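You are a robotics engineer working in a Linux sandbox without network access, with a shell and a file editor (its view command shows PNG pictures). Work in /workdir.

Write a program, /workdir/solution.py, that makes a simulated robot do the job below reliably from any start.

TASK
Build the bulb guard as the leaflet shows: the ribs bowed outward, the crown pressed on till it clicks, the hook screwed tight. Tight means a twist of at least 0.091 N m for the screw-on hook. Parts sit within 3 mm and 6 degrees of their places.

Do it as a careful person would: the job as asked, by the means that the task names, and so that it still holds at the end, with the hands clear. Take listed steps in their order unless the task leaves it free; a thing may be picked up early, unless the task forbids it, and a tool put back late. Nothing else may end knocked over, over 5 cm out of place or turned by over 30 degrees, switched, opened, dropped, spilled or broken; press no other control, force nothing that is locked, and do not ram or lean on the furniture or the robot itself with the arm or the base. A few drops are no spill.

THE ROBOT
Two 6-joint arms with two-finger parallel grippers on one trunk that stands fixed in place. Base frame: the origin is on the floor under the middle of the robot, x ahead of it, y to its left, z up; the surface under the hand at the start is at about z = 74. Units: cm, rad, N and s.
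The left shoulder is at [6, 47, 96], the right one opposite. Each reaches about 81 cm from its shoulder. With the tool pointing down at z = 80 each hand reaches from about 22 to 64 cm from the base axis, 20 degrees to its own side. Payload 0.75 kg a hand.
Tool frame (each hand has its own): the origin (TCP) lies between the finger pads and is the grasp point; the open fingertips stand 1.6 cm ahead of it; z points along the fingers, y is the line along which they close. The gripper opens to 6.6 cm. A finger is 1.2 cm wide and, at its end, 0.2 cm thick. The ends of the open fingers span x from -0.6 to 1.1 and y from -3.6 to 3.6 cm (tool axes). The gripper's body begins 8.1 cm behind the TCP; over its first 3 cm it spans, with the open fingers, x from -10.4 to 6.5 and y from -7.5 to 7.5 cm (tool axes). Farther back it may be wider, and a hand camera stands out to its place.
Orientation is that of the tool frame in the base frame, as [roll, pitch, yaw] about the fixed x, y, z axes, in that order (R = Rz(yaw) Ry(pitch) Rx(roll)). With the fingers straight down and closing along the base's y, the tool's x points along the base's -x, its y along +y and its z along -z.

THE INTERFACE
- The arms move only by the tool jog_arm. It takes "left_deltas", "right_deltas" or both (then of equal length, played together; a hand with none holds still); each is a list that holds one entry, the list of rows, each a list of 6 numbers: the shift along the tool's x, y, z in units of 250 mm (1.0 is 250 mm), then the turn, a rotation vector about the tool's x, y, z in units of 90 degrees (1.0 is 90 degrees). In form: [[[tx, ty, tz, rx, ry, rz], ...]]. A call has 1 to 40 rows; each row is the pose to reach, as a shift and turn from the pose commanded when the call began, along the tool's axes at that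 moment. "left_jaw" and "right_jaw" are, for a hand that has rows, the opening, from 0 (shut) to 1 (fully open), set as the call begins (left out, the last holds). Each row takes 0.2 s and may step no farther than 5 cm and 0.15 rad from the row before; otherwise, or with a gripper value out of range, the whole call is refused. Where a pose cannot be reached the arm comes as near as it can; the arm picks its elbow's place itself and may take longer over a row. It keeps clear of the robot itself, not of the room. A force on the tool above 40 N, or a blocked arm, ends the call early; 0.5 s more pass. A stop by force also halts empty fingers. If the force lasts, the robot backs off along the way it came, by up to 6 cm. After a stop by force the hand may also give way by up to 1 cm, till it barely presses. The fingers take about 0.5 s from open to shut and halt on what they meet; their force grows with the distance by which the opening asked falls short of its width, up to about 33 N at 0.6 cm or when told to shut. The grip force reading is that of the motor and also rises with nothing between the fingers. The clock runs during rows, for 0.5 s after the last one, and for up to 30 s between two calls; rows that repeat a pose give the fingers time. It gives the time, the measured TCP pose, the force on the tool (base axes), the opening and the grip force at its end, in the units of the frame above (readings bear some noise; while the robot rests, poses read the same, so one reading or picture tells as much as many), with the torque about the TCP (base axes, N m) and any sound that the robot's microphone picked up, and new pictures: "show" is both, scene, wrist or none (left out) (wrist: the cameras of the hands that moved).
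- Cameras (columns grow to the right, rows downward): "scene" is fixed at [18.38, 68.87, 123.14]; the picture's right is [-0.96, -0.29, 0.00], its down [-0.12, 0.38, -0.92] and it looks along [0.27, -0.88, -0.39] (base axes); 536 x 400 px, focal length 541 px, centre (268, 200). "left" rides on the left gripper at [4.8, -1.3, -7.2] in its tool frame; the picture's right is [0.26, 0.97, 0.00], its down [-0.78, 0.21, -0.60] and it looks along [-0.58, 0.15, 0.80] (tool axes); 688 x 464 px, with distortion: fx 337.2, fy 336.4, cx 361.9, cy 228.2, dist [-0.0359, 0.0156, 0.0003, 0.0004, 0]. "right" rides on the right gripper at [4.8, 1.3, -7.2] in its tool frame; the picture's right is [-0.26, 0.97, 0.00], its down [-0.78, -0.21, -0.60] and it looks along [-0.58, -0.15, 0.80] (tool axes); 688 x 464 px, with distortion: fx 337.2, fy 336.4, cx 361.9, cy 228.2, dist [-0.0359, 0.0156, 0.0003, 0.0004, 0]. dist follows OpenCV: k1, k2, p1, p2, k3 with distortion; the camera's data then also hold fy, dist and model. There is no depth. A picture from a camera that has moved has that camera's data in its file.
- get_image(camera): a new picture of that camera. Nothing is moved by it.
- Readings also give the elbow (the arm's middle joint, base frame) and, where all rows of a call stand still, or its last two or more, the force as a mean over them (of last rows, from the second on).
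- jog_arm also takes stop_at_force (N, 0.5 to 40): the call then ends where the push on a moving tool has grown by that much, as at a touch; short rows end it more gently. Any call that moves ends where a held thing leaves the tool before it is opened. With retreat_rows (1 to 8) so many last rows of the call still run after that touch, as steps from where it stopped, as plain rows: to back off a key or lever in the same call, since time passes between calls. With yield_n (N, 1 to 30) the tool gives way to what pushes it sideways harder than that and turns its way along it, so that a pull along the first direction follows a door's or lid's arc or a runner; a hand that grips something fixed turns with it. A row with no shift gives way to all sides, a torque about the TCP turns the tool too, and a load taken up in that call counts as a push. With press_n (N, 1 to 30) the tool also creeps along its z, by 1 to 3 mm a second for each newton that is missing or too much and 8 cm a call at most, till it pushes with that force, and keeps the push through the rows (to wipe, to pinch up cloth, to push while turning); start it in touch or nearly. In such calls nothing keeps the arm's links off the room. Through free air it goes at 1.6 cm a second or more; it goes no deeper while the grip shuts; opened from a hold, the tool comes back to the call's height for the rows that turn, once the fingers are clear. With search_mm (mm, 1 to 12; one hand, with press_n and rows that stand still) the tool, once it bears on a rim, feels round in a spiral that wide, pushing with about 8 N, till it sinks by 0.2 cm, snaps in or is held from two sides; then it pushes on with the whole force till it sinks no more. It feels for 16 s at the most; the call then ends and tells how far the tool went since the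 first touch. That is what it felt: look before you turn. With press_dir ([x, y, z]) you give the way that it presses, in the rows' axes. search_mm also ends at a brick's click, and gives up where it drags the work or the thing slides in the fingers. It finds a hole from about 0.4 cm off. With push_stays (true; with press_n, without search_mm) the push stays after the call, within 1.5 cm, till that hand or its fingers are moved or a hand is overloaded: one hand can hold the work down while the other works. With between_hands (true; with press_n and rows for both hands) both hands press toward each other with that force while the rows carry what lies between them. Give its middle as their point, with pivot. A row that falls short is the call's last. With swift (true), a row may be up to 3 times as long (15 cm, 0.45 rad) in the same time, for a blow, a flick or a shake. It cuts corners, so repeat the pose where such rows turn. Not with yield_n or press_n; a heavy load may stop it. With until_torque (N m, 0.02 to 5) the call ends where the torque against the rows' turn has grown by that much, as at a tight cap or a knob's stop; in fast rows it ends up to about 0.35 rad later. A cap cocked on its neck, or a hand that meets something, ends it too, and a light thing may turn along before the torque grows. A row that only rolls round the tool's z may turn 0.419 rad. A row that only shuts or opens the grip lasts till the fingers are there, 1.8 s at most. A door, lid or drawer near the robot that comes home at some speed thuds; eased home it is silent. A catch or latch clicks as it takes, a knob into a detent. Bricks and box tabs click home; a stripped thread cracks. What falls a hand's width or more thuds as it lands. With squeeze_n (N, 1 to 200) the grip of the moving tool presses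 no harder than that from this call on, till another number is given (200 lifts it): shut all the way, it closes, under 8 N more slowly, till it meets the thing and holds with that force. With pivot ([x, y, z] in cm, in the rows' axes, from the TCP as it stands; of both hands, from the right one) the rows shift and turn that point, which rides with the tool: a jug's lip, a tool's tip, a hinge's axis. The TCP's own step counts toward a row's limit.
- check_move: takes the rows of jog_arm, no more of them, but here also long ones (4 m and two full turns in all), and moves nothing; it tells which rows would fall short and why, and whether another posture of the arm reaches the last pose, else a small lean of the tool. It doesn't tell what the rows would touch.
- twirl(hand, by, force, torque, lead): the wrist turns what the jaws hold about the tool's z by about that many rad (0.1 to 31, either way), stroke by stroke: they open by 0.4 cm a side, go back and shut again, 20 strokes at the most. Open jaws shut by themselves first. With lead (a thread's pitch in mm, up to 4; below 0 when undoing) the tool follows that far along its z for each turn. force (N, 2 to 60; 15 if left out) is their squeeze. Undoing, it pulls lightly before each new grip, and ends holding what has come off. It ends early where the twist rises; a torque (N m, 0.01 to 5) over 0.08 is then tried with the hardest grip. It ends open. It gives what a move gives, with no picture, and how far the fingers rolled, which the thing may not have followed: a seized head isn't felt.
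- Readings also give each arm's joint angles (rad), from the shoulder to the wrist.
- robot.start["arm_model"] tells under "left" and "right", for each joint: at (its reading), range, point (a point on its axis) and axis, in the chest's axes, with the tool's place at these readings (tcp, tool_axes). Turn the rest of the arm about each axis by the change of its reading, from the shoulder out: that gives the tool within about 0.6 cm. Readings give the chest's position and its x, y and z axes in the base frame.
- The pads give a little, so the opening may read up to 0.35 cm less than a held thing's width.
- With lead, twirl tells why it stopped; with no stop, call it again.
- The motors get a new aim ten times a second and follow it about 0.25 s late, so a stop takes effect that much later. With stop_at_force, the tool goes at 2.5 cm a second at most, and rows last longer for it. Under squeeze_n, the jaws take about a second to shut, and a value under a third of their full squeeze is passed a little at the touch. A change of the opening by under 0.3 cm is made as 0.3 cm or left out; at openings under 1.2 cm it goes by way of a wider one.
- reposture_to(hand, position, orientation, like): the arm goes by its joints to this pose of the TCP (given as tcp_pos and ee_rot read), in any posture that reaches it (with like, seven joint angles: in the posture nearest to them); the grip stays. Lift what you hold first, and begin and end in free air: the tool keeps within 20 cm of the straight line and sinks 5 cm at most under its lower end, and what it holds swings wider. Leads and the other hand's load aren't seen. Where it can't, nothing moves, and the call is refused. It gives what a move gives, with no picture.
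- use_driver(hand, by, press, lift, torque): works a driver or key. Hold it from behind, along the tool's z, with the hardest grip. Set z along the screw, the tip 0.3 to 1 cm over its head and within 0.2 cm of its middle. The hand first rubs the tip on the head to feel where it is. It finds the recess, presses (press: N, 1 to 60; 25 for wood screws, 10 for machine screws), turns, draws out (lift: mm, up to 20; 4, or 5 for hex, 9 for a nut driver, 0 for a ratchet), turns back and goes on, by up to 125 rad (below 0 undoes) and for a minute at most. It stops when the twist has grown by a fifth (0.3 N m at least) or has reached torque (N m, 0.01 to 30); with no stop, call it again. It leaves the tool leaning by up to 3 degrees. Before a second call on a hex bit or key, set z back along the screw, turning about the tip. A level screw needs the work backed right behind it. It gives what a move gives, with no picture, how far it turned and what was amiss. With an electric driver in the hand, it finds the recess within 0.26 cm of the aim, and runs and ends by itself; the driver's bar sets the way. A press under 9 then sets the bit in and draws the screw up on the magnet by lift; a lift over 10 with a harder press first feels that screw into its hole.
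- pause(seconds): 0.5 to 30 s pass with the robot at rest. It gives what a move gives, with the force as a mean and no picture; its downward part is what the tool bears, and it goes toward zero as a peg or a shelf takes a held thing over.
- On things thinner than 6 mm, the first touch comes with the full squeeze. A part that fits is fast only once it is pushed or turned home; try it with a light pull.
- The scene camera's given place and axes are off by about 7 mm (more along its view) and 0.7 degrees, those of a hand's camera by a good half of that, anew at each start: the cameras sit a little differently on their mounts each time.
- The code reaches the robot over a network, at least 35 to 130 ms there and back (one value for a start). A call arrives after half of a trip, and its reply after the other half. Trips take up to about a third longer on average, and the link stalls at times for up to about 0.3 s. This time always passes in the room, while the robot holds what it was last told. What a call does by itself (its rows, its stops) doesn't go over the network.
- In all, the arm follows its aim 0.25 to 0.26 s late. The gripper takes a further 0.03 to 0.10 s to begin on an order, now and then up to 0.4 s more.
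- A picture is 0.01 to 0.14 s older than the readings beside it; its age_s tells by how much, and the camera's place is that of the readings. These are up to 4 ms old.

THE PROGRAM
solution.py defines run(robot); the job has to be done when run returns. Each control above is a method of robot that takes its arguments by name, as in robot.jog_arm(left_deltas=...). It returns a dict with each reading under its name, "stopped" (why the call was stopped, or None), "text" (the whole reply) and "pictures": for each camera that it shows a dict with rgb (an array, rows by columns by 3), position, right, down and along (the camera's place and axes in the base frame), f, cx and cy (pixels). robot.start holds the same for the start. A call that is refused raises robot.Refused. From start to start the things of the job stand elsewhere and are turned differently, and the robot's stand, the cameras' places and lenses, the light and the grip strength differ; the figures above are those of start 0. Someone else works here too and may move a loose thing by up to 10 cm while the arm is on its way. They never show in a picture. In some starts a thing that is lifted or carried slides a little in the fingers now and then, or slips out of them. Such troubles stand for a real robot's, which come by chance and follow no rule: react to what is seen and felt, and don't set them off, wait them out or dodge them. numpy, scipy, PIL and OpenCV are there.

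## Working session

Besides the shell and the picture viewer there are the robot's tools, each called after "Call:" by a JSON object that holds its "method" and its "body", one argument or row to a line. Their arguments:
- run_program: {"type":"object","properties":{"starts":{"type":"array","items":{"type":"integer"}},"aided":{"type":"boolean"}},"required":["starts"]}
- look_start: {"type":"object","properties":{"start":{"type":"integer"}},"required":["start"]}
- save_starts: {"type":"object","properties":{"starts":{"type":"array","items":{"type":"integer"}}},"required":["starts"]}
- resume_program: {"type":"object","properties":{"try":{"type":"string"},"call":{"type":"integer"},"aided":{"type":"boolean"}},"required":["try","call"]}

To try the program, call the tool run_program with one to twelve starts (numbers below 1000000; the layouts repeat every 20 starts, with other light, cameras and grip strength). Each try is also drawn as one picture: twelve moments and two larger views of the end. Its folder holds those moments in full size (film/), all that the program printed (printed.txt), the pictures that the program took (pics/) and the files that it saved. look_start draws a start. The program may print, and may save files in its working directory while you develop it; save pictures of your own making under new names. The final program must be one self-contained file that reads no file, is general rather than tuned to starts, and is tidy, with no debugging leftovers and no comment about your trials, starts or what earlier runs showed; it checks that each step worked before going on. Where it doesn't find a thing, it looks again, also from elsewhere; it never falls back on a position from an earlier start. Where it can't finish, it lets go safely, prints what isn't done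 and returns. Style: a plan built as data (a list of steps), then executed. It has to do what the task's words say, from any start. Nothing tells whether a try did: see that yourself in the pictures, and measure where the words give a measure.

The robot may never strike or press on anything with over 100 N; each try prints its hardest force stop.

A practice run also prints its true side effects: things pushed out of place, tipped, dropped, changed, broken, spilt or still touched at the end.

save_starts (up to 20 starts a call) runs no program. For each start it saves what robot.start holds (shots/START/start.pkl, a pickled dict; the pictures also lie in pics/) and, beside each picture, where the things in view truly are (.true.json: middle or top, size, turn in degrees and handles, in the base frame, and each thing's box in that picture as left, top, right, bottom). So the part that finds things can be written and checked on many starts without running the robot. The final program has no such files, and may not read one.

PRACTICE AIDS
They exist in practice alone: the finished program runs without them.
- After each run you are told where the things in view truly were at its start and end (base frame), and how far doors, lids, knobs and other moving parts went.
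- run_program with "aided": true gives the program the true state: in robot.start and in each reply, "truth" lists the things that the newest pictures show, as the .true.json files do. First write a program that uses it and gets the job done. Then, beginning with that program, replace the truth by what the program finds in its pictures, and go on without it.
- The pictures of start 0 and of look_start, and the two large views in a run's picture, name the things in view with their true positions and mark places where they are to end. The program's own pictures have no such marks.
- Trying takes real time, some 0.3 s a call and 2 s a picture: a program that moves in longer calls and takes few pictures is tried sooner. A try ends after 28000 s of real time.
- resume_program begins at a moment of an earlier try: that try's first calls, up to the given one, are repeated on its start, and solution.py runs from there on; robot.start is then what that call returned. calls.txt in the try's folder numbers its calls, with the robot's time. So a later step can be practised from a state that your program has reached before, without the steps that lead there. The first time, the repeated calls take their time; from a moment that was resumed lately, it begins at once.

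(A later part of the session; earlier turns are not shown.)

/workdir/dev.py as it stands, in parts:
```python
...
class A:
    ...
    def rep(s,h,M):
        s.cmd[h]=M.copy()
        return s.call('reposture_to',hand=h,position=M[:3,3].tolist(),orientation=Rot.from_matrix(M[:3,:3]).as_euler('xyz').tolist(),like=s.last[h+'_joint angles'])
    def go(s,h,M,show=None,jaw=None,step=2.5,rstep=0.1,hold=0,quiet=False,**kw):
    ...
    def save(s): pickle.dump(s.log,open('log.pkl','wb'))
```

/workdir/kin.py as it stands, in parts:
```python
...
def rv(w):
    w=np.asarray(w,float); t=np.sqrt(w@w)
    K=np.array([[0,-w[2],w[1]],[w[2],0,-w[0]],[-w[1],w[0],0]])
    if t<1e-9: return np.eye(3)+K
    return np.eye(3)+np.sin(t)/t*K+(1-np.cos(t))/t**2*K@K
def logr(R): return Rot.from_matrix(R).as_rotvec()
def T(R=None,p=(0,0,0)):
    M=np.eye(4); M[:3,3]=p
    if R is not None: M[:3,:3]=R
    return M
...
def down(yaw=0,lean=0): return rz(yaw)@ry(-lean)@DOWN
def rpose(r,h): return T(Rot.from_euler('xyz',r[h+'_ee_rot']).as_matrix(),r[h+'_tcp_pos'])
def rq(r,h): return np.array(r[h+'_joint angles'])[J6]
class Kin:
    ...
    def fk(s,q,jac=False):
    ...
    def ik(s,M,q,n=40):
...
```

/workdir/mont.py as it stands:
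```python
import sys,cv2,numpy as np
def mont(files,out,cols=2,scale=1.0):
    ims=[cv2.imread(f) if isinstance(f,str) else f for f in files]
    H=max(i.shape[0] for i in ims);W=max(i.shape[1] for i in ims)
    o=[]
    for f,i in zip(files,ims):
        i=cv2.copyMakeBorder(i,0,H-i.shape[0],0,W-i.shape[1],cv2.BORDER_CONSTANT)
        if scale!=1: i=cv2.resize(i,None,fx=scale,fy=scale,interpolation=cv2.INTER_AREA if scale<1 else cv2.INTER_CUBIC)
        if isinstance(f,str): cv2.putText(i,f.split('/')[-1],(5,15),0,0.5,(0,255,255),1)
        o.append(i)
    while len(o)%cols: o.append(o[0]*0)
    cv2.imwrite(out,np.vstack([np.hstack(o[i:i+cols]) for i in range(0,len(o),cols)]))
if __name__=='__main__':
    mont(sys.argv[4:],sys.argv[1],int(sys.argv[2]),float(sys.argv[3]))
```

```bash
cd /workdir && cat > an1.py <<'EOF'
import pickle,numpy as np,sys
from kin import *
np.set_printoptions(precision=1,suppress=True,linewidth=220,floatmode='fixed')
L=pickle.load(open('runs/003_start0/log.pkl','rb'))
h='right';k=Kin(L[0][2],h)
pc=None;pq=None
for i,(n,a,r,c) in enumerate(L[2:],2):
    q=rq(r,h); qc,e=k.ik(c[h],q); qm,_=k.ik(rpose(r,h),q)
    F,J,_=k.fk(q,True)
    tau=J.T@np.r_[np.array(r[h+'_ft_force'])/100,r[h+'_wrist_torque']]
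    if pc is not None and (i<22 or i>=70): print(i,'dcmd',' '.join('%6.0f'%v for v in (qc-pc)*1e3),'| dq',' '.join('%6.1f'%v for v in (qm-pq)*1e3),'| c-q',' '.join('%6.1f'%v for v in (qc-qm)*1e3),'| tau',' '.join('%5.2f'%v for v in tau))
    pc=qc;pq=qm
print(np.round((qm-q)*1e3,1))
EOF
python3 an1.py
```

```text
3 dcmd     16    -39     33     -0    -15    -61 | dq    8.6  -40.3   34.4    0.4  -18.0  -56.2 | c-q    4.4  -32.5    2.0   -3.3   -1.2   -5.4 | tau -0.00 -0.19 -1.45  0.05 -0.83  0.03
4 dcmd     -0      0      0     -0     -0     -0 | dq    1.0   -0.5    1.7   -0.7   -0.5   -0.9 | c-q    3.4  -31.9    0.4   -2.5   -0.7   -4.5 | tau -0.24 -0.27 -1.28 -0.11 -0.64 -0.02
5 dcmd     -0     -0      0      0     -0     -0 | dq    0.6   -1.1    1.4    0.0   -0.3    0.6 | c-q    2.8  -30.8   -1.1   -2.5   -0.4   -5.1 | tau -0.31 -0.21 -1.28 -0.16 -0.72 -0.00
6 dcmd   -193    168    -21    201   -128    -84 | dq -186.2  142.7  -14.8  193.0 -121.2  -88.3 | c-q   -4.2   -5.9   -7.2    5.2   -6.9   -0.8 | tau  0.38  0.84  1.64 -0.06  0.84 -0.01
7 dcmd    273     24   -130   -377    326    400 | dq  263.1   19.5 -122.2 -360.9  312.8  395.8 | c-q    6.0   -1.4  -15.1  -11.0    6.4    3.1 | tau -0.15  0.32  1.64  0.12  0.90 -0.01
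8 dcmd   -175   -139    144    298   -162   -334 | dq -163.7 -102.0  121.3  276.3 -150.0 -322.6 | c-q   -4.9  -38.0    8.1   10.6   -5.7   -8.2 | tau  0.12 -0.01 -1.36  0.18 -0.88  0.01
9 dcmd    -68     47    -64    -29   -105      6 | dq  -69.8   13.9  -42.0  -13.6 -107.2   -8.2 | c-q   -2.8   -4.8  -13.9   -4.9   -3.4    5.8 | tau  0.35  0.41  1.35  0.12  0.83 -0.00
10 dcmd    105     36     23   -197     70     69 | dq   99.0   32.1    8.2 -198.1   59.3   73.0 | c-q    3.4   -1.3    0.5   -3.8    7.4    1.6 | tau -0.11 -0.49 -0.38 -0.05 -0.09  0.01
11 dcmd      0      0      0      0     -0     -0 | dq    0.7    3.0   -0.1    0.8    4.9    0.2 | c-q    2.7   -4.3    0.6   -4.6    2.5    1.4 | tau -0.21 -0.38 -0.40 -0.14 -0.15 -0.02
12 dcmd     -0     -0      0      0     -0     -0 | dq    1.4   -0.6    2.7   -2.1   -1.3    1.0 | c-q    1.3   -3.7   -2.1   -2.4    3.8    0.4 | tau -0.54 -0.35 -0.12 -0.25  0.05 -0.02
13 dcmd     27    -62     77     36    -41    -91 | dq   23.1  -27.0   70.4   30.3  -34.5  -88.7 | c-q    4.9  -39.1    4.9    3.0   -2.2   -1.6 | tau  0.24 -0.04 -1.12  0.04 -0.68 -0.00
14 dcmd   -230     -8    -41    259      7   -213 | dq -221.3  -15.4  -24.4  253.5    3.0 -208.0 | c-q   -3.9  -31.8  -12.1    8.1    2.0   -6.8 | tau -0.43  0.76  0.86 -0.34  0.07  0.00
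15 dcmd    102     12    113     90   -116     42 | dq   94.1   -1.6   91.1   91.4 -105.3   31.1 | c-q    3.9  -17.8    9.4    6.5   -9.0    4.4 | tau  0.24 -0.13 -0.69  0.12 -0.32 -0.04
16 dcmd     52     89   -135   -369    173    139 | dq   48.8   69.5 -105.4 -353.8  154.1  137.9 | c-q    6.6    2.1  -20.2   -8.6    9.7    5.8 | tau -0.50  0.20  1.23 -0.22  0.69 -0.01
17 dcmd     51   -188    115    -42   -140    -94 | dq   60.6 -151.8   91.0  -48.4 -123.8  -77.0 | c-q   -2.5  -33.8    4.1   -1.8   -6.6  -11.4 | tau -0.14  0.17 -1.18 -0.14 -0.82 -0.01
18 dcmd     -0     -0      0      0     -0     -0 | dq    0.9   -2.7    3.8   -0.9   -4.3   -0.5 | c-q   -3.4  -31.1    0.3   -0.9   -2.3  -11.0 | tau  0.40 -0.27 -1.54  0.16 -0.82  0.02
19 dcmd      0      0     -0     -0      0      0 | dq    0.4   -1.5    1.9   -0.9    0.2    0.7 | c-q   -3.9  -29.7   -1.6   -0.0   -2.5  -11.7 | tau -0.43 -0.22 -1.34 -0.29 -0.70 -0.00
20 dcmd   -111     25    -69    379    144    -35 | dq -110.8   -0.8  -50.0  371.0  132.9  -46.2 | c-q   -3.5   -3.8  -20.6    8.1    9.0   -0.8 | tau  0.04  0.52  1.15 -0.17  0.38  0.01
21 dcmd     48     96    -41   -187   -206    -80 | dq   41.2   92.4  -46.7 -171.5 -187.9  -78.1 | c-q    3.2   -0.6  -14.9   -7.2   -9.3   -3.0 | tau -0.19  0.45  1.55 -0.15  0.97  0.02
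70 dcmd    -68   -180    274     24   -225   -103 | dq  -62.5 -176.6  261.0   16.0 -213.8 -100.0 | c-q   -3.8  -49.5   15.2    6.5  -11.3   -7.8 | tau  0.20 -0.01 -1.52  0.06 -1.18 -0.02
71 dcmd     40     -0      0      0     -0      0 | dq   31.7   -1.6    3.9    6.7   -2.3   -9.4 | c-q    4.5  -47.9   11.3   -0.3   -9.1    1.6 | tau -0.07 -0.16 -1.09 -0.07 -0.76 -0.01
72 dcmd      4      0     -0      0      0     -0 | dq    5.1   -0.2    1.0    0.0   -0.8    0.1 | c-q    3.4  -47.7   10.3   -0.3   -8.3    1.6 | tau -0.19 -0.14 -1.36 -0.12 -0.97 -0.01
73 dcmd      4     -0      0     -0     -0     -0 | dq    2.4   -1.1    0.8    0.0    0.3    0.4 | c-q    5.0  -46.6    9.5   -0.3   -8.6    1.2 | tau -0.58  0.66 -0.36 -0.26 -0.65  0.00
74 dcmd     -8      0     -0     -0      0     -0 | dq   -1.8    0.4   -0.9    0.0    0.6    0.2 | c-q   -1.2  -47.0   10.5   -0.3   -9.1    1.0 | tau -0.14  0.09 -0.88 -0.09 -0.78  0.02
75 dcmd     -8     -0      0     -0     -0     -0 | dq   -4.8   -0.5    2.4   -2.2   -4.1   -1.4 | c-q   -4.4  -46.5    8.1    1.9   -5.1    2.4 | tau  0.46 -0.28 -1.82  0.21 -1.25  0.01
76 dcmd     -8      0     -0      0      0      0 | dq  -10.3   -2.0    3.2    3.5   -3.3   -1.8 | c-q   -2.1  -44.5    4.8   -1.7   -1.8    4.1 | tau -0.03 -0.17 -1.33  0.03 -1.09 -0.00
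77 dcmd     -8      0     -0     -0      0     -0 | dq   -7.3    0.6   -1.5   -0.1    3.8   -0.3 | c-q   -2.9  -45.1    6.3   -1.6   -5.5    4.4 | tau  0.05 -0.14 -0.92  0.02 -0.76  0.01
78 dcmd     -8     -0      0     -0     -0     -0 | dq   -7.6   -0.9    1.1    0.1   -0.2    1.4 | c-q   -3.3  -44.2    5.3   -1.6   -5.3    3.1 | tau  0.07 -0.01 -1.49  0.02 -1.18 -0.03
79 dcmd     -8      0     -0     -0     -0     -0 | dq   -7.4   -3.0    3.7   -2.7   -3.7    3.1 | c-q   -3.9  -41.2    1.5    1.0   -1.7   -0.0 | tau  0.01 -0.12 -0.87  0.00 -0.68  0.04
80 dcmd     -8     -0      0     -0     -0     -0 | dq   -8.2    0.0    0.3    0.7    0.4    0.8 | c-q   -3.6  -41.3    1.2    0.3   -2.1   -0.8 | tau  0.03  0.28 -0.72  0.02 -0.78 -0.00
81 dcmd      8     40      0      0     -0     -0 | dq    2.7    4.1    1.9   -0.7   -1.1    2.6 | c-q    1.7   -5.4   -0.6    1.0   -1.0   -3.5 | tau -0.03 -0.70 -0.44 -0.02  0.01  0.00
82 dcmd     -0      4      0     -0     -0     -0 | dq   -0.1    2.7    0.1    0.6   -0.6   -1.3 | c-q    1.8   -4.1   -0.7    0.3   -0.4   -2.2 | tau -0.02 -0.68 -0.70 -0.03 -0.15  0.00
83 dcmd     -0      4     -0     -0      0      0 | dq   -0.4    7.5    0.8    1.4   -1.2    0.2 | c-q    2.2   -7.6   -1.6   -1.0    0.9   -2.4 | tau  0.18 -0.41 -0.09  0.04  0.11 -0.05
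84 dcmd      0     -8      0     -0     -0      0 | dq    0.7   -0.2    0.7    0.7    0.2   -0.4 | c-q    1.5  -15.4   -2.3   -1.7    0.7   -2.0 | tau  0.26 -0.40 -0.25  0.07 -0.05 -0.03
85 dcmd     -0     -8      0     -0     -0     -0 | dq    0.3   -0.1   -0.1    0.0    3.0    1.2 | c-q    1.2  -23.3   -2.1   -1.8   -2.4   -3.2 | tau  0.30  0.39  0.67  0.12  0.26  0.02
86 dcmd     -0     -8      0     -0     -0     -0 | dq   -0.9   -1.0    1.7   -0.0   -6.4   -1.7 | c-q    2.1  -30.4   -3.8   -1.7    4.0   -1.5 | tau -0.09 -0.22 -1.13  0.00 -0.74  0.02
87 dcmd     -0     -8      0     -0     -0     -0 | dq    0.1   -0.3    0.2    0.0    0.1    0.1 | c-q    1.9  -38.0   -4.1   -1.7    3.9   -1.6 | tau  0.10  0.22 -0.55  0.08 -0.57  0.02
88 dcmd     -0     -8      0     -0     -0     -0 | dq    0.7   -2.8   -0.2   -0.7    2.3    0.8 | c-q    1.2  -43.2   -3.8   -1.1    1.6   -2.5 | tau -0.03 -0.26 -1.32 -0.01 -0.90 -0.00
89 dcmd     -0     -8      0     -0     -0     -0 | dq    0.4   -6.2   -1.8    0.8    4.5    1.4 | c-q    0.8  -45.0   -2.1   -1.9   -2.8   -3.8 | tau -0.02  0.37 -0.70 -0.08 -0.80 -0.02
90 dcmd      0     -8     -0     -0      0      0 | dq    0.1  -10.3   -1.1    0.1    1.5    0.3 | c-q    0.7  -42.7   -1.0   -2.0   -4.3   -4.2 | tau  0.06 -0.09 -1.02  0.00 -0.72  0.00
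91 dcmd      0      8     40      0      0      0 | dq    0.1   -1.1   41.9   -0.4   -4.1   -0.9 | c-q    0.6  -33.6   -2.9   -1.6   -0.3   -3.3 | tau -0.12 -0.84 -1.94 -0.07 -1.04  0.00
92 dcmd      0     -0      4      0      0      0 | dq    0.6   -0.5    3.2    0.0   -2.7    0.6 | c-q   -0.0  -33.1   -2.1   -1.7    2.4   -3.8 | tau  0.11 -0.69 -1.79  0.06 -0.99 -0.01
93 dcmd      0      0      4      0      0      0 | dq   -0.0   -1.0    1.6   -0.7    0.0    0.1 | c-q    0.0  -32.2    0.3   -0.9    2.4   -3.9 | tau  0.33  0.10 -0.80  0.18 -0.73 -0.01
94 dcmd     -0     -0     -8     -0     -0     -0 | dq   -0.9   -0.4    1.1    1.3    0.8   -1.2 | c-q    0.9  -31.8   -8.8   -2.3    1.6   -2.7 | tau -0.42  0.40 -0.35 -0.19 -0.43 -0.05
95 dcmd     -0     -0     -8      0     -0     -0 | dq    1.3    0.1   -0.8   -2.7    0.7    1.8 | c-q   -0.4  -31.8  -16.0    0.5    0.9   -4.5 | tau -0.26  0.65  0.01 -0.08 -0.27 -0.02
96 dcmd      0     -0     -8     -0     -0     -0 | dq   -0.4   -1.0   -6.5    2.1   -0.2   -1.5 | c-q   -0.0  -30.8  -17.4   -1.7    1.1   -3.1 | tau  0.04  0.65  0.75 -0.03  0.22  0.02
97 dcmd      0      0     -8     -0      0      0 | dq    0.1   -0.8  -10.7    1.6    3.0    1.2 | c-q   -0.2  -30.0  -14.7   -3.3   -1.9   -4.3 | tau  0.02  1.14  1.02  0.02  0.24 -0.00
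98 dcmd     -0     -0     -8      0     -0     -0 | dq    0.1   -0.0   -2.7   -2.1   -6.5   -1.3 | c-q   -0.2  -30.0  -20.0   -1.1    4.6   -2.9 | tau  0.18  0.75  0.27  0.06 -0.09 -0.01
99 dcmd      0      0     -8     -0      0      0 | dq    0.3    0.3  -14.3   -0.6    6.2    0.6 | c-q   -0.6  -30.3  -13.7   -0.5   -1.7   -3.6 | tau -0.30  0.97  1.23 -0.16  0.44 -0.02
100 dcmd     -0     -0     -8      0     -0     -0 | dq    0.0   -1.0   -6.4   -0.6   -1.8    0.3 | c-q   -0.6  -29.3  -15.2    0.1    0.1   -3.9 | tau  0.13  0.97  1.34  0.09  0.53  0.01
101 dcmd      0      0      8     40      0     -0 | dq   -0.6    0.1   -1.2   35.9   -1.5   -3.7 | c-q    0.1  -29.4   -6.1    4.2    1.6   -0.1 | tau  0.16 -0.11 -1.22  0.05 -0.89  0.01
102 dcmd     -0      0     -0      4      0     -0 | dq    0.2    0.8   -1.2    1.4    1.9   -1.0 | c-q   -0.1  -30.2   -4.9    6.8   -0.3    0.9 | tau -0.02  0.11 -1.19 -0.01 -0.92 -0.01
103 dcmd      0     -0      0      4     -0      0 | dq    0.4   -1.7    3.7    8.7   -3.3    1.2 | c-q   -0.5  -28.5   -8.6    2.2    3.0   -0.3 | tau -0.30  0.64 -0.11 -0.15 -0.39 -0.01
104 dcmd      0      0     -0     -8      0      0 | dq   -0.1   -0.4   -0.3   -5.0   -0.1   -0.5 | c-q   -0.4  -28.2   -8.3   -0.8    3.1    0.1 | tau -0.57  0.54 -0.15 -0.25 -0.41 -0.00
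105 dcmd      0      0     -0     -8      0      0 | dq   -0.2    0.2   -0.8   -5.0    1.2    0.5 | c-q   -0.2  -28.3   -7.5   -3.8    1.9   -0.4 | tau -0.20 -0.08 -0.63 -0.09 -0.48 -0.03
106 dcmd      0      0     -0     -8      0      0 | dq   -0.2   -0.9    1.0   -8.0   -0.7   -1.1 | c-q   -0.0  -27.4   -8.5   -3.7    2.6    0.7 | tau -0.07  0.23 -0.28  0.01 -0.34  0.01
107 dcmd      0      0     -0     -8      0      0 | dq    0.5   -0.4   -0.2   -7.9   -0.2    0.6 | c-q   -0.5  -27.0   -8.3   -3.9    2.8    0.1 | tau  0.11  0.17 -0.56  0.10 -0.54  0.03
108 dcmd     -0     -0      0     -8     -0      0 | dq    0.3   -0.1   -0.6   -9.3    1.3    0.7 | c-q   -0.8  -26.9   -7.8   -2.6    1.6   -0.5 | tau -0.18 -0.41 -0.97 -0.04 -0.55 -0.01
109 dcmd      0      0     -0     -8      0      0 | dq   -0.2   -0.1    0.8   -5.7   -2.2    1.7 | c-q   -0.6  -26.8   -8.6   -4.9    3.8   -2.2 | tau  0.44 -0.16 -0.43  0.18 -0.27  0.00
110 dcmd      0      0     -0     -8      0      0 | dq    0.0   -0.1   -0.5   -8.0    1.2   -1.8 | c-q   -0.6  -26.7   -8.1   -5.0    2.6   -0.4 | tau -0.03  0.07 -0.26  0.05 -0.26  0.01
111 dcmd     -0     -0      0      8     40     -0 | dq    0.4   -0.4    0.3    1.0   32.6    0.3 | c-q   -1.1  -26.3   -8.4    2.0   10.0   -0.7 | tau -0.20  0.26 -0.60 -0.15 -0.69 -0.01
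112 dcmd      0      0     -0     -0      4      0 | dq    0.5    0.5   -1.8   -0.2   16.8    0.1 | c-q   -1.5  -26.8   -6.6    2.2   -2.8   -0.8 | tau  0.10  0.95  1.10  0.03  0.34  0.01
113 dcmd     -0     -0      0      0      4     -0 | dq    0.0   -0.1   -0.5    0.0    0.6   -0.0 | c-q   -1.5  -26.7   -6.2    2.2    0.6   -0.8 | tau  0.33 -0.17 -0.61  0.09 -0.42 -0.02
114 dcmd      0      0     -0     -0     -8      0 | dq    0.2   -0.8    1.1   -0.0   -3.2   -0.7 | c-q   -1.7  -25.9   -7.3    2.2   -4.3   -0.1 | tau -0.04 -0.41 -1.18 -0.02 -0.66 -0.00
115 dcmd     -0     -0      0      0     -8     -0 | dq   -0.0    0.6   -0.6   -1.2  -11.4    1.4 | c-q   -1.7  -26.5   -6.7    3.4   -0.9   -1.5 | tau -0.05  0.38 -0.26  0.05 -0.33  0.03
116 dcmd      0      0     -0     -0     -8      0 | dq    0.0   -0.0   -0.2    0.1   -6.8   -0.6 | c-q   -1.7  -26.5   -6.5    3.4   -2.1   -0.9 | tau  0.11 -0.30 -0.77  0.04 -0.38  0.01
117 dcmd      0      0     -0     -0     -8      0 | dq   -0.3   -1.0    1.5    0.8   -5.4    0.5 | c-q   -1.4  -25.5   -8.0    2.6   -4.7   -1.4 | tau -0.51  0.05 -0.12 -0.23 -0.02 -0.01
118 dcmd      0      0     -0     -0     -8      0 | dq   -0.1    0.7   -1.6    0.0   -3.3   -1.0 | c-q   -1.2  -26.2   -6.4    2.6   -9.4   -0.4 | tau  0.37  0.30  0.09  0.12 -0.00 -0.03
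119 dcmd      0     -0      0     -0     -8      0 | dq   -0.2   -0.4   -0.1    5.9  -10.8    0.4 | c-q   -1.1  -25.8   -6.3   -3.3   -6.6   -0.8 | tau  0.07 -0.24 -0.77  0.02 -0.43  0.01
120 dcmd     -0     -0      0      0     -8     -0 | dq    0.6   -0.8    2.4   -2.0  -16.4   -1.1 | c-q   -1.7  -25.0   -8.7   -1.4    1.8    0.3 | tau -0.49 -0.49 -1.23 -0.18 -0.68  0.01
121 dcmd     -0     -0      0      0      8     40 | dq    0.2   -0.5    0.8   -1.8   -0.3   42.6 | c-q   -1.8  -24.5   -9.5    0.5   10.2   -2.3 | tau -0.17 -0.46 -1.32 -0.06 -0.88 -0.00
122 dcmd      0      0     -0      0      0      4 | dq    0.6    0.5   -0.9   -1.3    1.8    1.8 | c-q   -2.4  -25.0   -8.6    1.8    8.4   -0.1 | tau -0.27  0.28 -0.56 -0.10 -0.63 -0.01
123 dcmd     -0     -0      0     -0     -0      4 | dq   -0.4   -0.4    1.0   -0.5    0.1    6.7 | c-q   -2.0  -24.6   -9.6    2.3    8.3   -2.8 | tau  0.10 -0.01 -0.65  0.07 -0.59  0.02
124 dcmd      0      0     -0     -0      0     -8 | dq    0.1   -0.6    0.9    1.2   -0.4   -7.1 | c-q   -2.1  -24.0  -10.5    1.1    8.7   -3.7 | tau -0.52 -0.55 -1.57 -0.23 -0.99  0.02
125 dcmd     -0      0     -0     -0      0     -8 | dq   -0.0   -0.5    0.6   -0.7    3.5   -3.0 | c-q   -2.0  -23.5  -11.2    1.8    5.2   -8.7 | tau -0.33  0.51  0.25 -0.10 -0.13  0.03
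126 dcmd     -0      0     -0     -0      0     -8 | dq    0.1    0.9   -1.8    1.2    2.3   -7.1 | c-q   -2.1  -24.4   -9.4    0.5    2.9   -9.6 | tau  0.09  0.01 -0.25 -0.05 -0.26 -0.05
127 dcmd      0      0     -0      0      0     -8 | dq   -0.1   -0.4   -0.2    0.4    4.2  -10.2 | c-q   -2.1  -24.0   -9.1    0.1   -1.3   -7.4 | tau  0.31  0.07  0.00  0.08 -0.09 -0.01
128 dcmd      0     -0      0      0     -0     -8 | dq   -0.7   -0.7    3.0    1.8   -8.7   -9.9 | c-q   -1.3  -23.3  -12.1   -1.7    7.4   -5.5 | tau -0.33 -0.55 -1.60 -0.12 -0.95  0.03
129 dcmd     -0      0     -0     -0      0     -8 | dq   -0.1    0.8   -1.2   -0.2    3.3   -6.1 | c-q   -1.3  -24.1  -10.9   -1.5    4.1   -7.4 | tau  0.21 -0.08 -0.67  0.14 -0.48  0.01
130 dcmd      0      0     -0     -0      0     -8 | dq    1.1   -0.3    0.2   -3.8    2.2   -6.5 | c-q   -2.4  -23.7  -11.1    2.3    2.0   -8.9 | tau -0.29  0.82  0.74 -0.15  0.15  0.02
131 dcmd     55    252   -258      0      6     63 | dq   52.1  231.4 -246.4    2.1    3.0   55.2 | c-q    0.4   -3.1  -23.2    0.3    5.4   -1.2 | tau -0.04  0.53  1.66 -0.02  1.19 -0.01
132 dcmd    -40    150    -38     -0   -112    -40 | dq  -35.2  145.2  -32.7   -0.0 -106.2  -35.3 | c-q   -4.4    1.4  -28.4    0.3   -0.3   -5.9 | tau -0.10  0.55  1.60 -0.00  1.25 -0.00
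133 dcmd    -45     68      8     -0    -76    -45 | dq  -43.4   62.0    1.6    1.6  -79.8  -41.7 | c-q   -5.6    7.5  -22.0   -1.4    3.4   -8.7 | tau  0.08 -0.71 -0.66  0.09 -0.23  0.03
134 dcmd     -0    -59    -58     -0    118      0 | dq    0.2  -15.3  -43.3   -2.4  103.1    0.1 | c-q   -5.7  -36.7  -37.1    1.0   18.2   -8.8 | tau -0.20  0.90  0.46 -0.03 -0.08  0.04
135 dcmd    -41   -227    418      0   -191    -41 | dq  -39.7 -218.0  378.6    1.2 -167.5  -39.9 | c-q   -6.9  -45.4    1.9   -0.2   -5.1   -9.9 | tau -0.07 -0.64 -1.59  0.04 -0.92  0.02
136 dcmd      0    119     55      0   -174     -0 | dq   -2.2   84.5   48.1    0.2 -172.3   -1.9 | c-q   -4.7  -10.5    8.3   -0.4   -6.8   -8.1 | tau -0.23 -0.40 -0.39 -0.05 -0.07 -0.02
137 dcmd     30     40    -78      0     38     30 | dq   23.2   37.6  -59.6   -0.4   31.9   21.4 | c-q    2.1   -8.3  -10.1    0.1   -0.5    0.5 | tau  0.36  0.16  1.42  0.14  0.97  0.02
138 dcmd     14     21    -42      0     21     14 | dq   14.0   16.7  -35.0   -1.2   16.8   16.6 | c-q    2.5   -3.7  -16.9    1.3    3.3   -1.6 | tau -0.53  0.22  1.62 -0.20  1.11 -0.04
139 dcmd     14     22    -44      0     22     14 | dq   14.2   23.5  -45.1   -0.5   22.2   13.4 | c-q    2.4   -4.8  -15.9    1.8    2.7   -1.0 | tau -0.42  0.21  1.80 -0.14  1.28 -0.02
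140 dcmd     14     24    -46      0     23     14 | dq   15.9   19.7  -42.0    0.3   22.4   14.7 | c-q    0.2   -0.9  -20.4    1.5    3.2   -2.0 | tau  0.12  0.34  1.84  0.05  1.27  0.01
141 dcmd     13     25    -49      0     24     13 | dq    9.7   28.2  -54.2   -0.5   25.3   10.9 | c-q    3.8   -4.2  -15.4    2.0    2.2    0.4 | tau -0.26 -0.18  1.38 -0.11  1.18 -0.02
142 dcmd    -41   -226     20     -0    206    -41 | dq  -32.5 -189.2   23.2    0.4  204.9  -32.6 | c-q   -4.7  -41.2  -18.4    1.6    3.4   -8.0 | tau -0.24  1.05  0.82 -0.06  0.14  0.04
[ 0.2 -0.5  0.5  0.9 -0.8 -0.6]
```

```bash
cd /workdir/runs/003_start0/pics; ls *.png; python3 /workdir/mont.py /workdir/my/a.png 2 1 131_right.png 132_right.png 133_right.png 135_right.png
```

```text
000_left.png
000_right.png
000_scene.png
154_right.png
156_right.png
157_right.png
159_right.png
160_right.png
160_scene.png
166_right.png
166_scene.png[ WARN:0@0.018] global loadsave.cpp:275 findDecoder imread_('131_right.png'): can't open/read file: check file path/integrity
[ WARN:0@0.018] global loadsave.cpp:275 findDecoder imread_('132_right.png'): can't open/read file: check file path/integrity
[ WARN:0@0.018] global loadsave.cpp:275 findDecoder imread_('133_right.png'): can't open/read file: check file path/integrity
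[ WARN:0@0.018] global loadsave.cpp:275 findDecoder imread_('135_right.png'): can't open/read file: check file path/integrity
Traceback (most recent call last):
  File "/workdir/mont.py", line 14, in <module>
    mont(sys.argv[4:],sys.argv[1],int(sys.argv[2]),float(sys.argv[3]))
    ~~~~^^^^^^^^^^^^^^^^^^^^^^^^^^^^^^^^^^^^^^^^^^^^^^^^^^^^^^^^^^^^^^
  File "/workdir/mont.py", line 4, in mont
    H=max(i.shape[0] for i in ims);W=max(i.shape[1] for i in ims)
  File "/workdir/mont.py", line 4, in <genexpr>
    H=max(i.shape[0] for i in ims);W=max(i.shape[1] for i in ims)
          ^^^^^^^
AttributeError: 'NoneType' object has no attribute 'shape'
```

View /workdir/my/a.png

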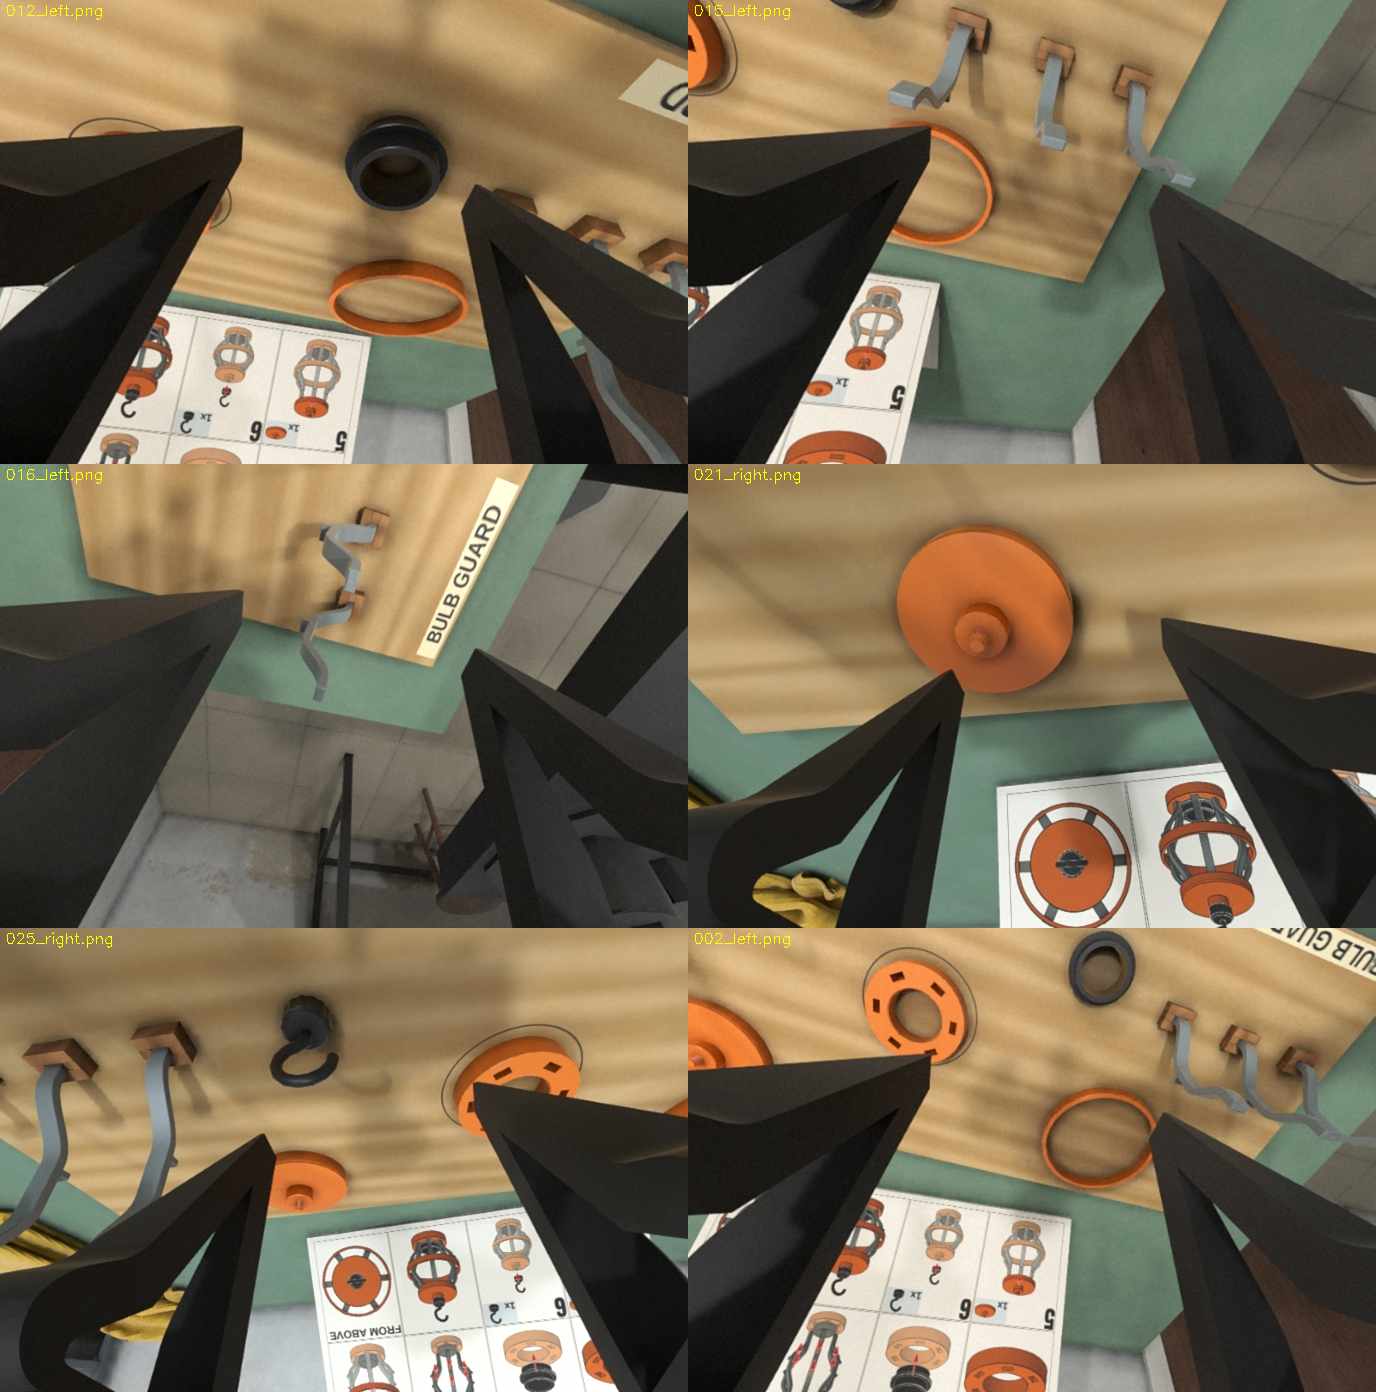

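```bash
cd /workdir/runs/003_start0/pics; python3 /workdir/mont.py /workdir/my/a.png 2 1 154_right.png 156_right.png 157_right.png 160_right.png
```

```text
(no output)
```

View /workdir/my/a.png

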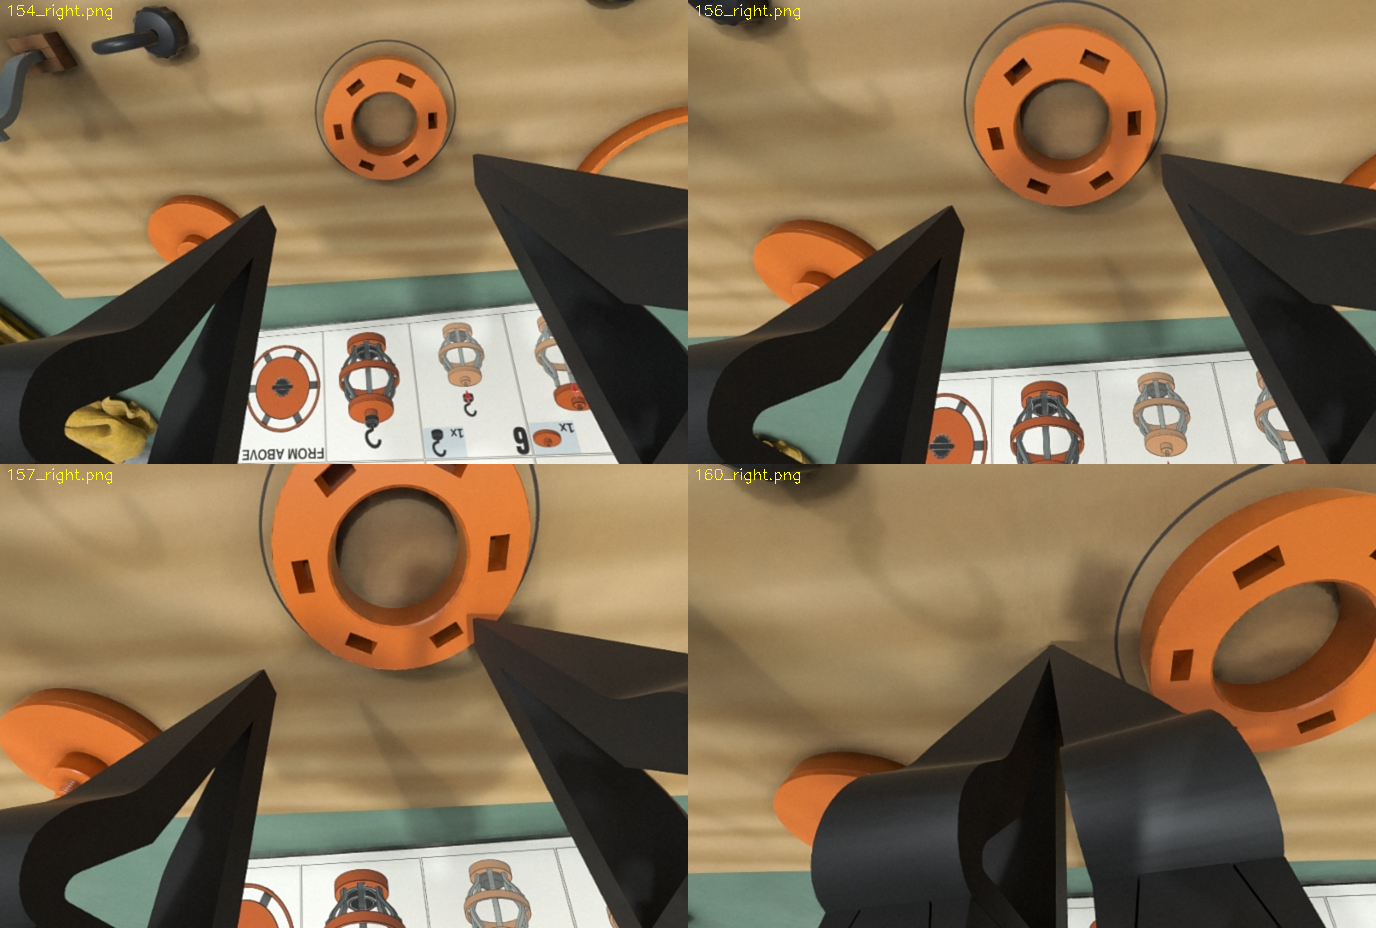

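```bash
cd /workdir && cat >> dev.py <<'EOF'
    def path(s,h,M,show=None,**kw):
        """long move split into calls"""
        M0=s.cmd[h].copy(); d=M[:3,3]-M0[:3,3]; w=logr(M[:3,:3]@M0[:3,:3].T)
        q=rq(s.last,h)
        for t in np.linspace(0,1,15):
            q,e=s.kin[h].ik(T(rv(w*t)@M0[:3,:3],M0[:3,3]+d*t),q)
            if e>0.05: print('unreachable',np.round(M[:3,3],1),t,e,np.round(q,2)); return None
        return s.go(h,M,show=show,**kw)
EOF
cat > solution.py <<'EOF'
import sys; sys.path.insert(0,'/workdir')
from dev import *
def run(robot):
    a=A(robot)
    try:
        a.rep('left',T(down(),[32,30,104]))
        a.rep('right',T(down(),[32,-30,104]))
        def V(h,yaw,lean,p,show='wrist'): a.path(h,T(down(yaw,lean),p),show=show)
        h='right'
        V(h,0,0,[37,-34.6,96]); V(h,45,10,[36,-38,97]);V(h,90,10,[37,-42,97])
        V(h,90,45,[38,-54,95]); V(h,90,60,[38,-56,87]); V(h,80,65,[38,-52,84.5]); V(h,80,50,[38,-48,82.5]);V(h,80,50,[38,-54,98],None)
        V(h,30,20,[35,-25,100]);V(h,30,30,[31,-22,88]); V(h,20,45,[32,-21,82]);V(h,20,45,[32,-21,100],None)
        V(h,30,25,[47,-24,100],None);V(h,10,30,[48,-24,96]);V(h,0,40,[48,-22,96],None);V(h,-20,40,[47,-23,83]);V(h,0,20,[47,-22,100],None)
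        V(h,0,0,[37,-19,92]);V(h,0,0,[38,-19,86]);V(h,0,0,[38,-19,100],None);V(h,0,0,[30,-30,104])
        h='left'
        V(h,0,0,[40,18.7,96]); V(h,-45,10,[39,22,97]);V(h,-90,10,[40,26,97])
        V(h,-90,45,[41,38,95]); V(h,-90,60,[41,40,87]); V(h,-80,60,[41,36,84]);V(h,-80,50,[41,38,100],None)
        V(h,-30,20,[35,10,100]);V(h,-20,30,[31,7,88]); V(h,-10,50,[32,6,82]);V(h,-20,30,[32,6,100],None)
        V(h,-30,10,[38,4,90]);V(h,-30,10,[39,3,85]);V(h,-30,10,[38,4,100],None);V(h,-40,15,[50,11,97]);V(h,-40,15,[52,10,87]);V(h,-40,15,[50,11,100],None)
        V(h,0,0,[30,30,104])
    finally: a.save()
EOF
```

```text
(no output)
```

Call:
{"method": "run_program", "body": {
  "starts": [0]
}}

```text
start 0: the program ran to its end; ended at 77 s after 41 calls; force stops 0; side effects: none; picture: runs/004_start0/film.png
truly, at the start (base frame, cm): guard collar middle [44.0, -8.2, 76.9], turned -93.0 degrees; holder bush middle [37.1, 5.1, 77.3], turned -93.0 degrees; curved guard rib middle [40.6, 12.5, 82.9], turned -3.0 degrees; curved guard rib middle [40.9, 18.7, 82.9], turned -3.0 degrees; curved guard rib middle [41.2, 24.9, 82.9], turned -3.0 degrees; curved guard rib middle [37.7, -28.4, 82.9], turned -3.0 degrees; curved guard rib middle [37.5, -34.6, 82.9], turned -3.0 degrees; curved guard rib middle [37.2, -40.8, 82.9], turned -3.0 degrees; guard hoop middle [52.3, 10.4, 76.8], turned -93.0 degrees; guard crown middle [51.7, -25.6, 77.7], turned -93.0 degrees; screw-on hook middle [36.4, -20.4, 78.9], turned -93.0 degrees; bulb guard jig board middle [44.0, -8.2, 75.6], turned -93.0 degrees
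truly, at the end (base frame, cm): guard collar middle [44.0, -8.2, 76.9], turned -93.0 degrees; holder bush middle [37.1, 5.1, 77.3], turned -93.0 degrees; curved guard rib middle [40.6, 12.5, 82.9], turned -3.0 degrees; curved guard rib middle [40.9, 18.7, 82.9], turned -3.0 degrees; curved guard rib middle [41.2, 24.9, 82.9], turned -3.0 degrees; curved guard rib middle [37.7, -28.4, 82.9], turned -3.0 degrees; curved guard rib middle [37.5, -34.6, 82.9], turned -3.0 degrees; curved guard rib middle [37.2, -40.8, 82.9], turned -3.0 degrees; guard hoop middle [52.3, 10.4, 76.8], turned -93.0 degrees; guard crown middle [51.7, -25.6, 77.7], turned -93.0 degrees; screw-on hook middle [36.4, -20.4, 78.9], turned -93.0 degrees; bulb guard jig board middle [44.0, -8.2, 75.6], turned -93.0 degrees
 0.14] [-1.0, -2.5, 0.0] 6.6 None []
19 right t 34.9 cmd [ 47. -22. 100.] err [-0.21 -0.14 -2.44] [-1.51  2.17  0.09] [-0.8, -0.5, -2.3] 6.6 None []
20 right t 36.8 cmd [ 37. -19.  92.] err [ 0.19 -0.17 -0.1 ] [-0.09 -0.23  0.09] [1.2, 0.3, 1.5] 6.6 None []
21 right t 38.0 cmd [ 38. -19.  86.] err [-0.12  0.02  0.04] [-0.21 -0.    0.09] [0.6, 1.3, 1.3] 6.6 None []
22 right t 39.8 cmd [ 38. -19. 100.] err [-0.21 -0.14 -2.11] [-1.81  1.78  0.05] [-0.4, -0.7, -2.1] 6.6 None []
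23 right t 41.7 cmd [ 30. -30. 104.] err [ 0.36  0.34 -0.79] [-0.66  0.69  0.03] [3.8, 1.3, 1.1] 6.6 None []
24 left t 43.7 cmd [40.  18.7 96. ] err [-0.41  0.62 -0.35] [ 0.72  0.92 -0.21] [-4.0, 2.4, -1.0] 6.6 None []
25 left t 46.2 cmd [39. 22. 97.] err [-0.06 -0.07 -1.52] [1.41 1.71 0.19] [4.2, -3.0, 1.0] 6.6 None []
26 left t 48.4 cmd [40. 26. 97.] err [-0.38  0.12 -1.36] [0.88 1.56 0.15] [0.2, 0.4, -2.4] 6.6 None []
27 left t 50.4 cmd [41. 38. 95.] err [-0.03 -0.12  0.  ] [ 0.71 -0.31 -0.2 ] [0.8, 0.4, 1.8] 6.6 None []
28 left t 52.0 cmd [41. 40. 87.] err [-0.18 -0.14 -0.12] [ 0.81 -0.05 -0.02] [-0.4, 0.6, 1.2] 6.6 None []
29 left t 53.2 cmd [41. 36. 84.] err [-0.07  0.13 -0.02] [ 0.15 -0.14 -0.31] [1.5, 0.7, 1.5] 6.6 None []
30 left t 55.2 cmd [ 41.  38. 100.] err [-0.35  0.08 -1.59] [-0.35  2.21  0.13] [-0.3, 0.0, -2.0] 6.6 None []
31 left t 58.3 cmd [ 35.  10. 100.] err [-0.06  0.43 -0.76] [ 0.65  0.42 -0.1 ] [-2.3, 3.9, -0.4] 6.6 None []
32 left t 60.2 cmd [31.  7. 88.] err [ 0.14  0.14 -0.11] [0.24 0.44 0.24] [-0.1, -0.3, 1.7] 6.6 None []
33 left t 61.6 cmd [32.  6. 82.] err [-0.08  0.4  -0.42] [ 0.59  1.04 -0.06] [-0.2, 3.2, 1.4] 6.6 None []
34 left t 64.0 cmd [ 32.   6. 100.] err [-0.31  0.23 -2.39] [ 2.47  1.07 -0.22] [0.2, 0.3, -2.1] 6.6 None []
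35 left t 65.6 cmd [38.  4. 90.] err [-0.35  0.31 -0.59] [ 0.88  0.32 -0.01] [-3.5, 4.6, -1.3] 6.6 None []
36 left t 66.8 cmd [39.  3. 85.] err [-0.44  0.44 -0.62] [ 1.07  0.87 -0.21] [-3.6, 4.1, 0.0] 6.6 None []
37 left t 68.9 cmd [ 38.   4. 100.] err [ 0.04  0.09 -3.06] [2.71 1.91 0.21] [0.0, 0.4, -3.3] 6.6 None []
38 left t 70.7 cmd [50. 11. 97.] err [-0.37  0.01 -0.76] [1.18 1.09 0.08] [-4.7, 4.3, -1.7] 6.6 None []
39 left t 72.4 cmd [52. 10. 87.] err [-0.17  0.05 -0.24] [0.47 0.42 0.11] [0.2, -1.8, 1.1] 6.6 None []
40 left t 74.2 cmd [ 50.  11. 100.] err [ 0.19 -0.02 -3.37] [2.18 2.64 0.08] [0.3, 0.8, -2.8] 6.6 None []
41 left t 77.2 cmd [ 30.  30. 104.] err [ 0.18 -0.26 -0.84] [ 0.72  0.86 -0.21] [3.3, -2.4, 0.5] 6.6 None []
```

```bash
cd /workdir/runs/004_start0/pics; ls *.png | tr '\n' ' '
```

```text
000_left.png 000_right.png 000_scene.png 003_right.png 004_right.png 006_right.png 007_right.png 008_right.png 010_right.png 011_right.png 013_right.png 015_right.png 016_right.png 020_right.png 022_right.png 025_right.png 026_right.png 029_right.png 030_left.png 032_left.png 033_left.png 034_left.png 036_left.png 037_left.png 039_left.png 041_left.png 042_left.png 045_left.png 046_left.png 048_left.png 050_left.png 052_left.png 
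```

```bash
cd /workdir/runs/004_start0/pics; python3 /workdir/mont.py /workdir/my/a.png 3 0.8 008_right.png 010_right.png 011_right.png 016_right.png 022_right.png 026_right.png 036_left.png 042_left.png 050_left.png
```

```text
(no output)
```

View /workdir/my/a.png

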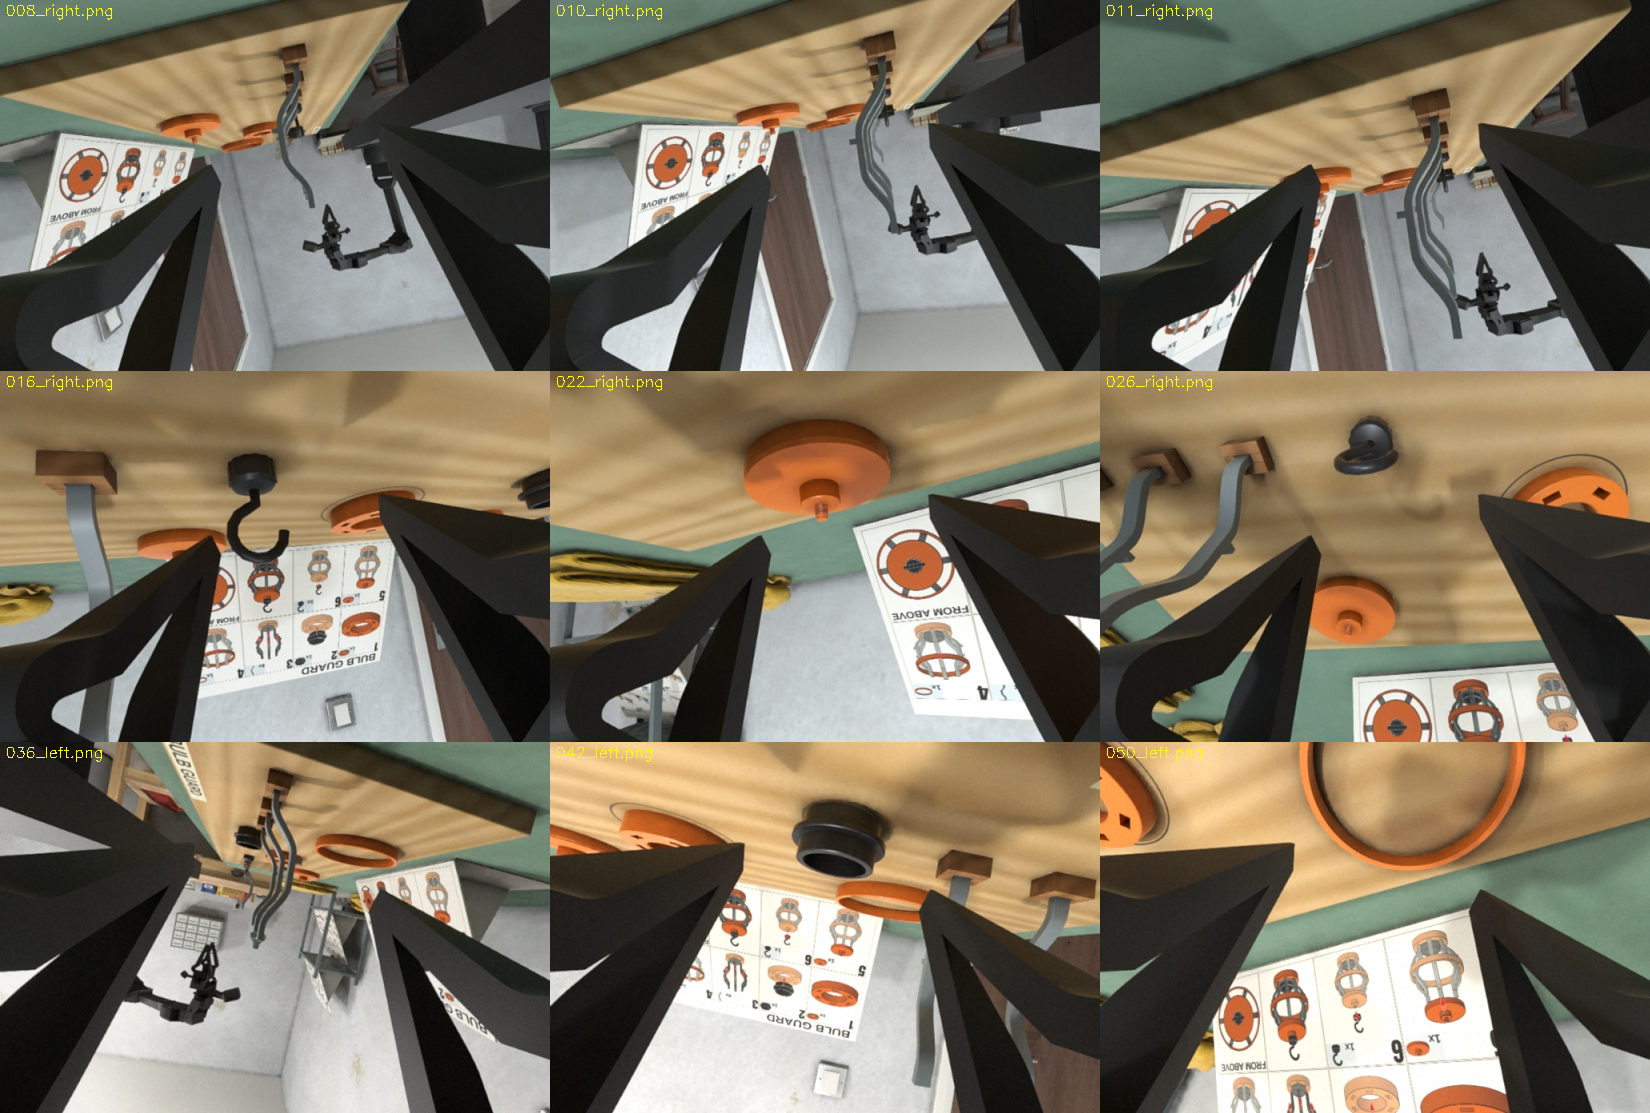

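```bash
cd /workdir && python3 -c "
import cv2,numpy as np
from mont import mont
d='runs/004_start0/pics/'
def c(f,x,y,w,h,s): 
    im=cv2.imread(d+f)[y:y+h,x:x+w]; im=(255*(im/255.)**0.7).astype(np.uint8)
    return cv2.resize(cv2.rotate(im,cv2.ROTATE_180),None,fx=s,fy=s,interpolation=cv2.INTER_CUBIC)
a=np.vstack([np.hstack([c('016_right.png',235,90,160,160,3),c('042_left.png',285,40,160,160,3)]),np.hstack([c('022_right.png',215,0,240,240,2),c('016_right.png',20,70,160,160,3)])])
b=c('011_right.png',330,105,150,320,3)
cv2.imwrite('my/a.png',np.hstack([a,b]))
"
```

```text
(no output)
```

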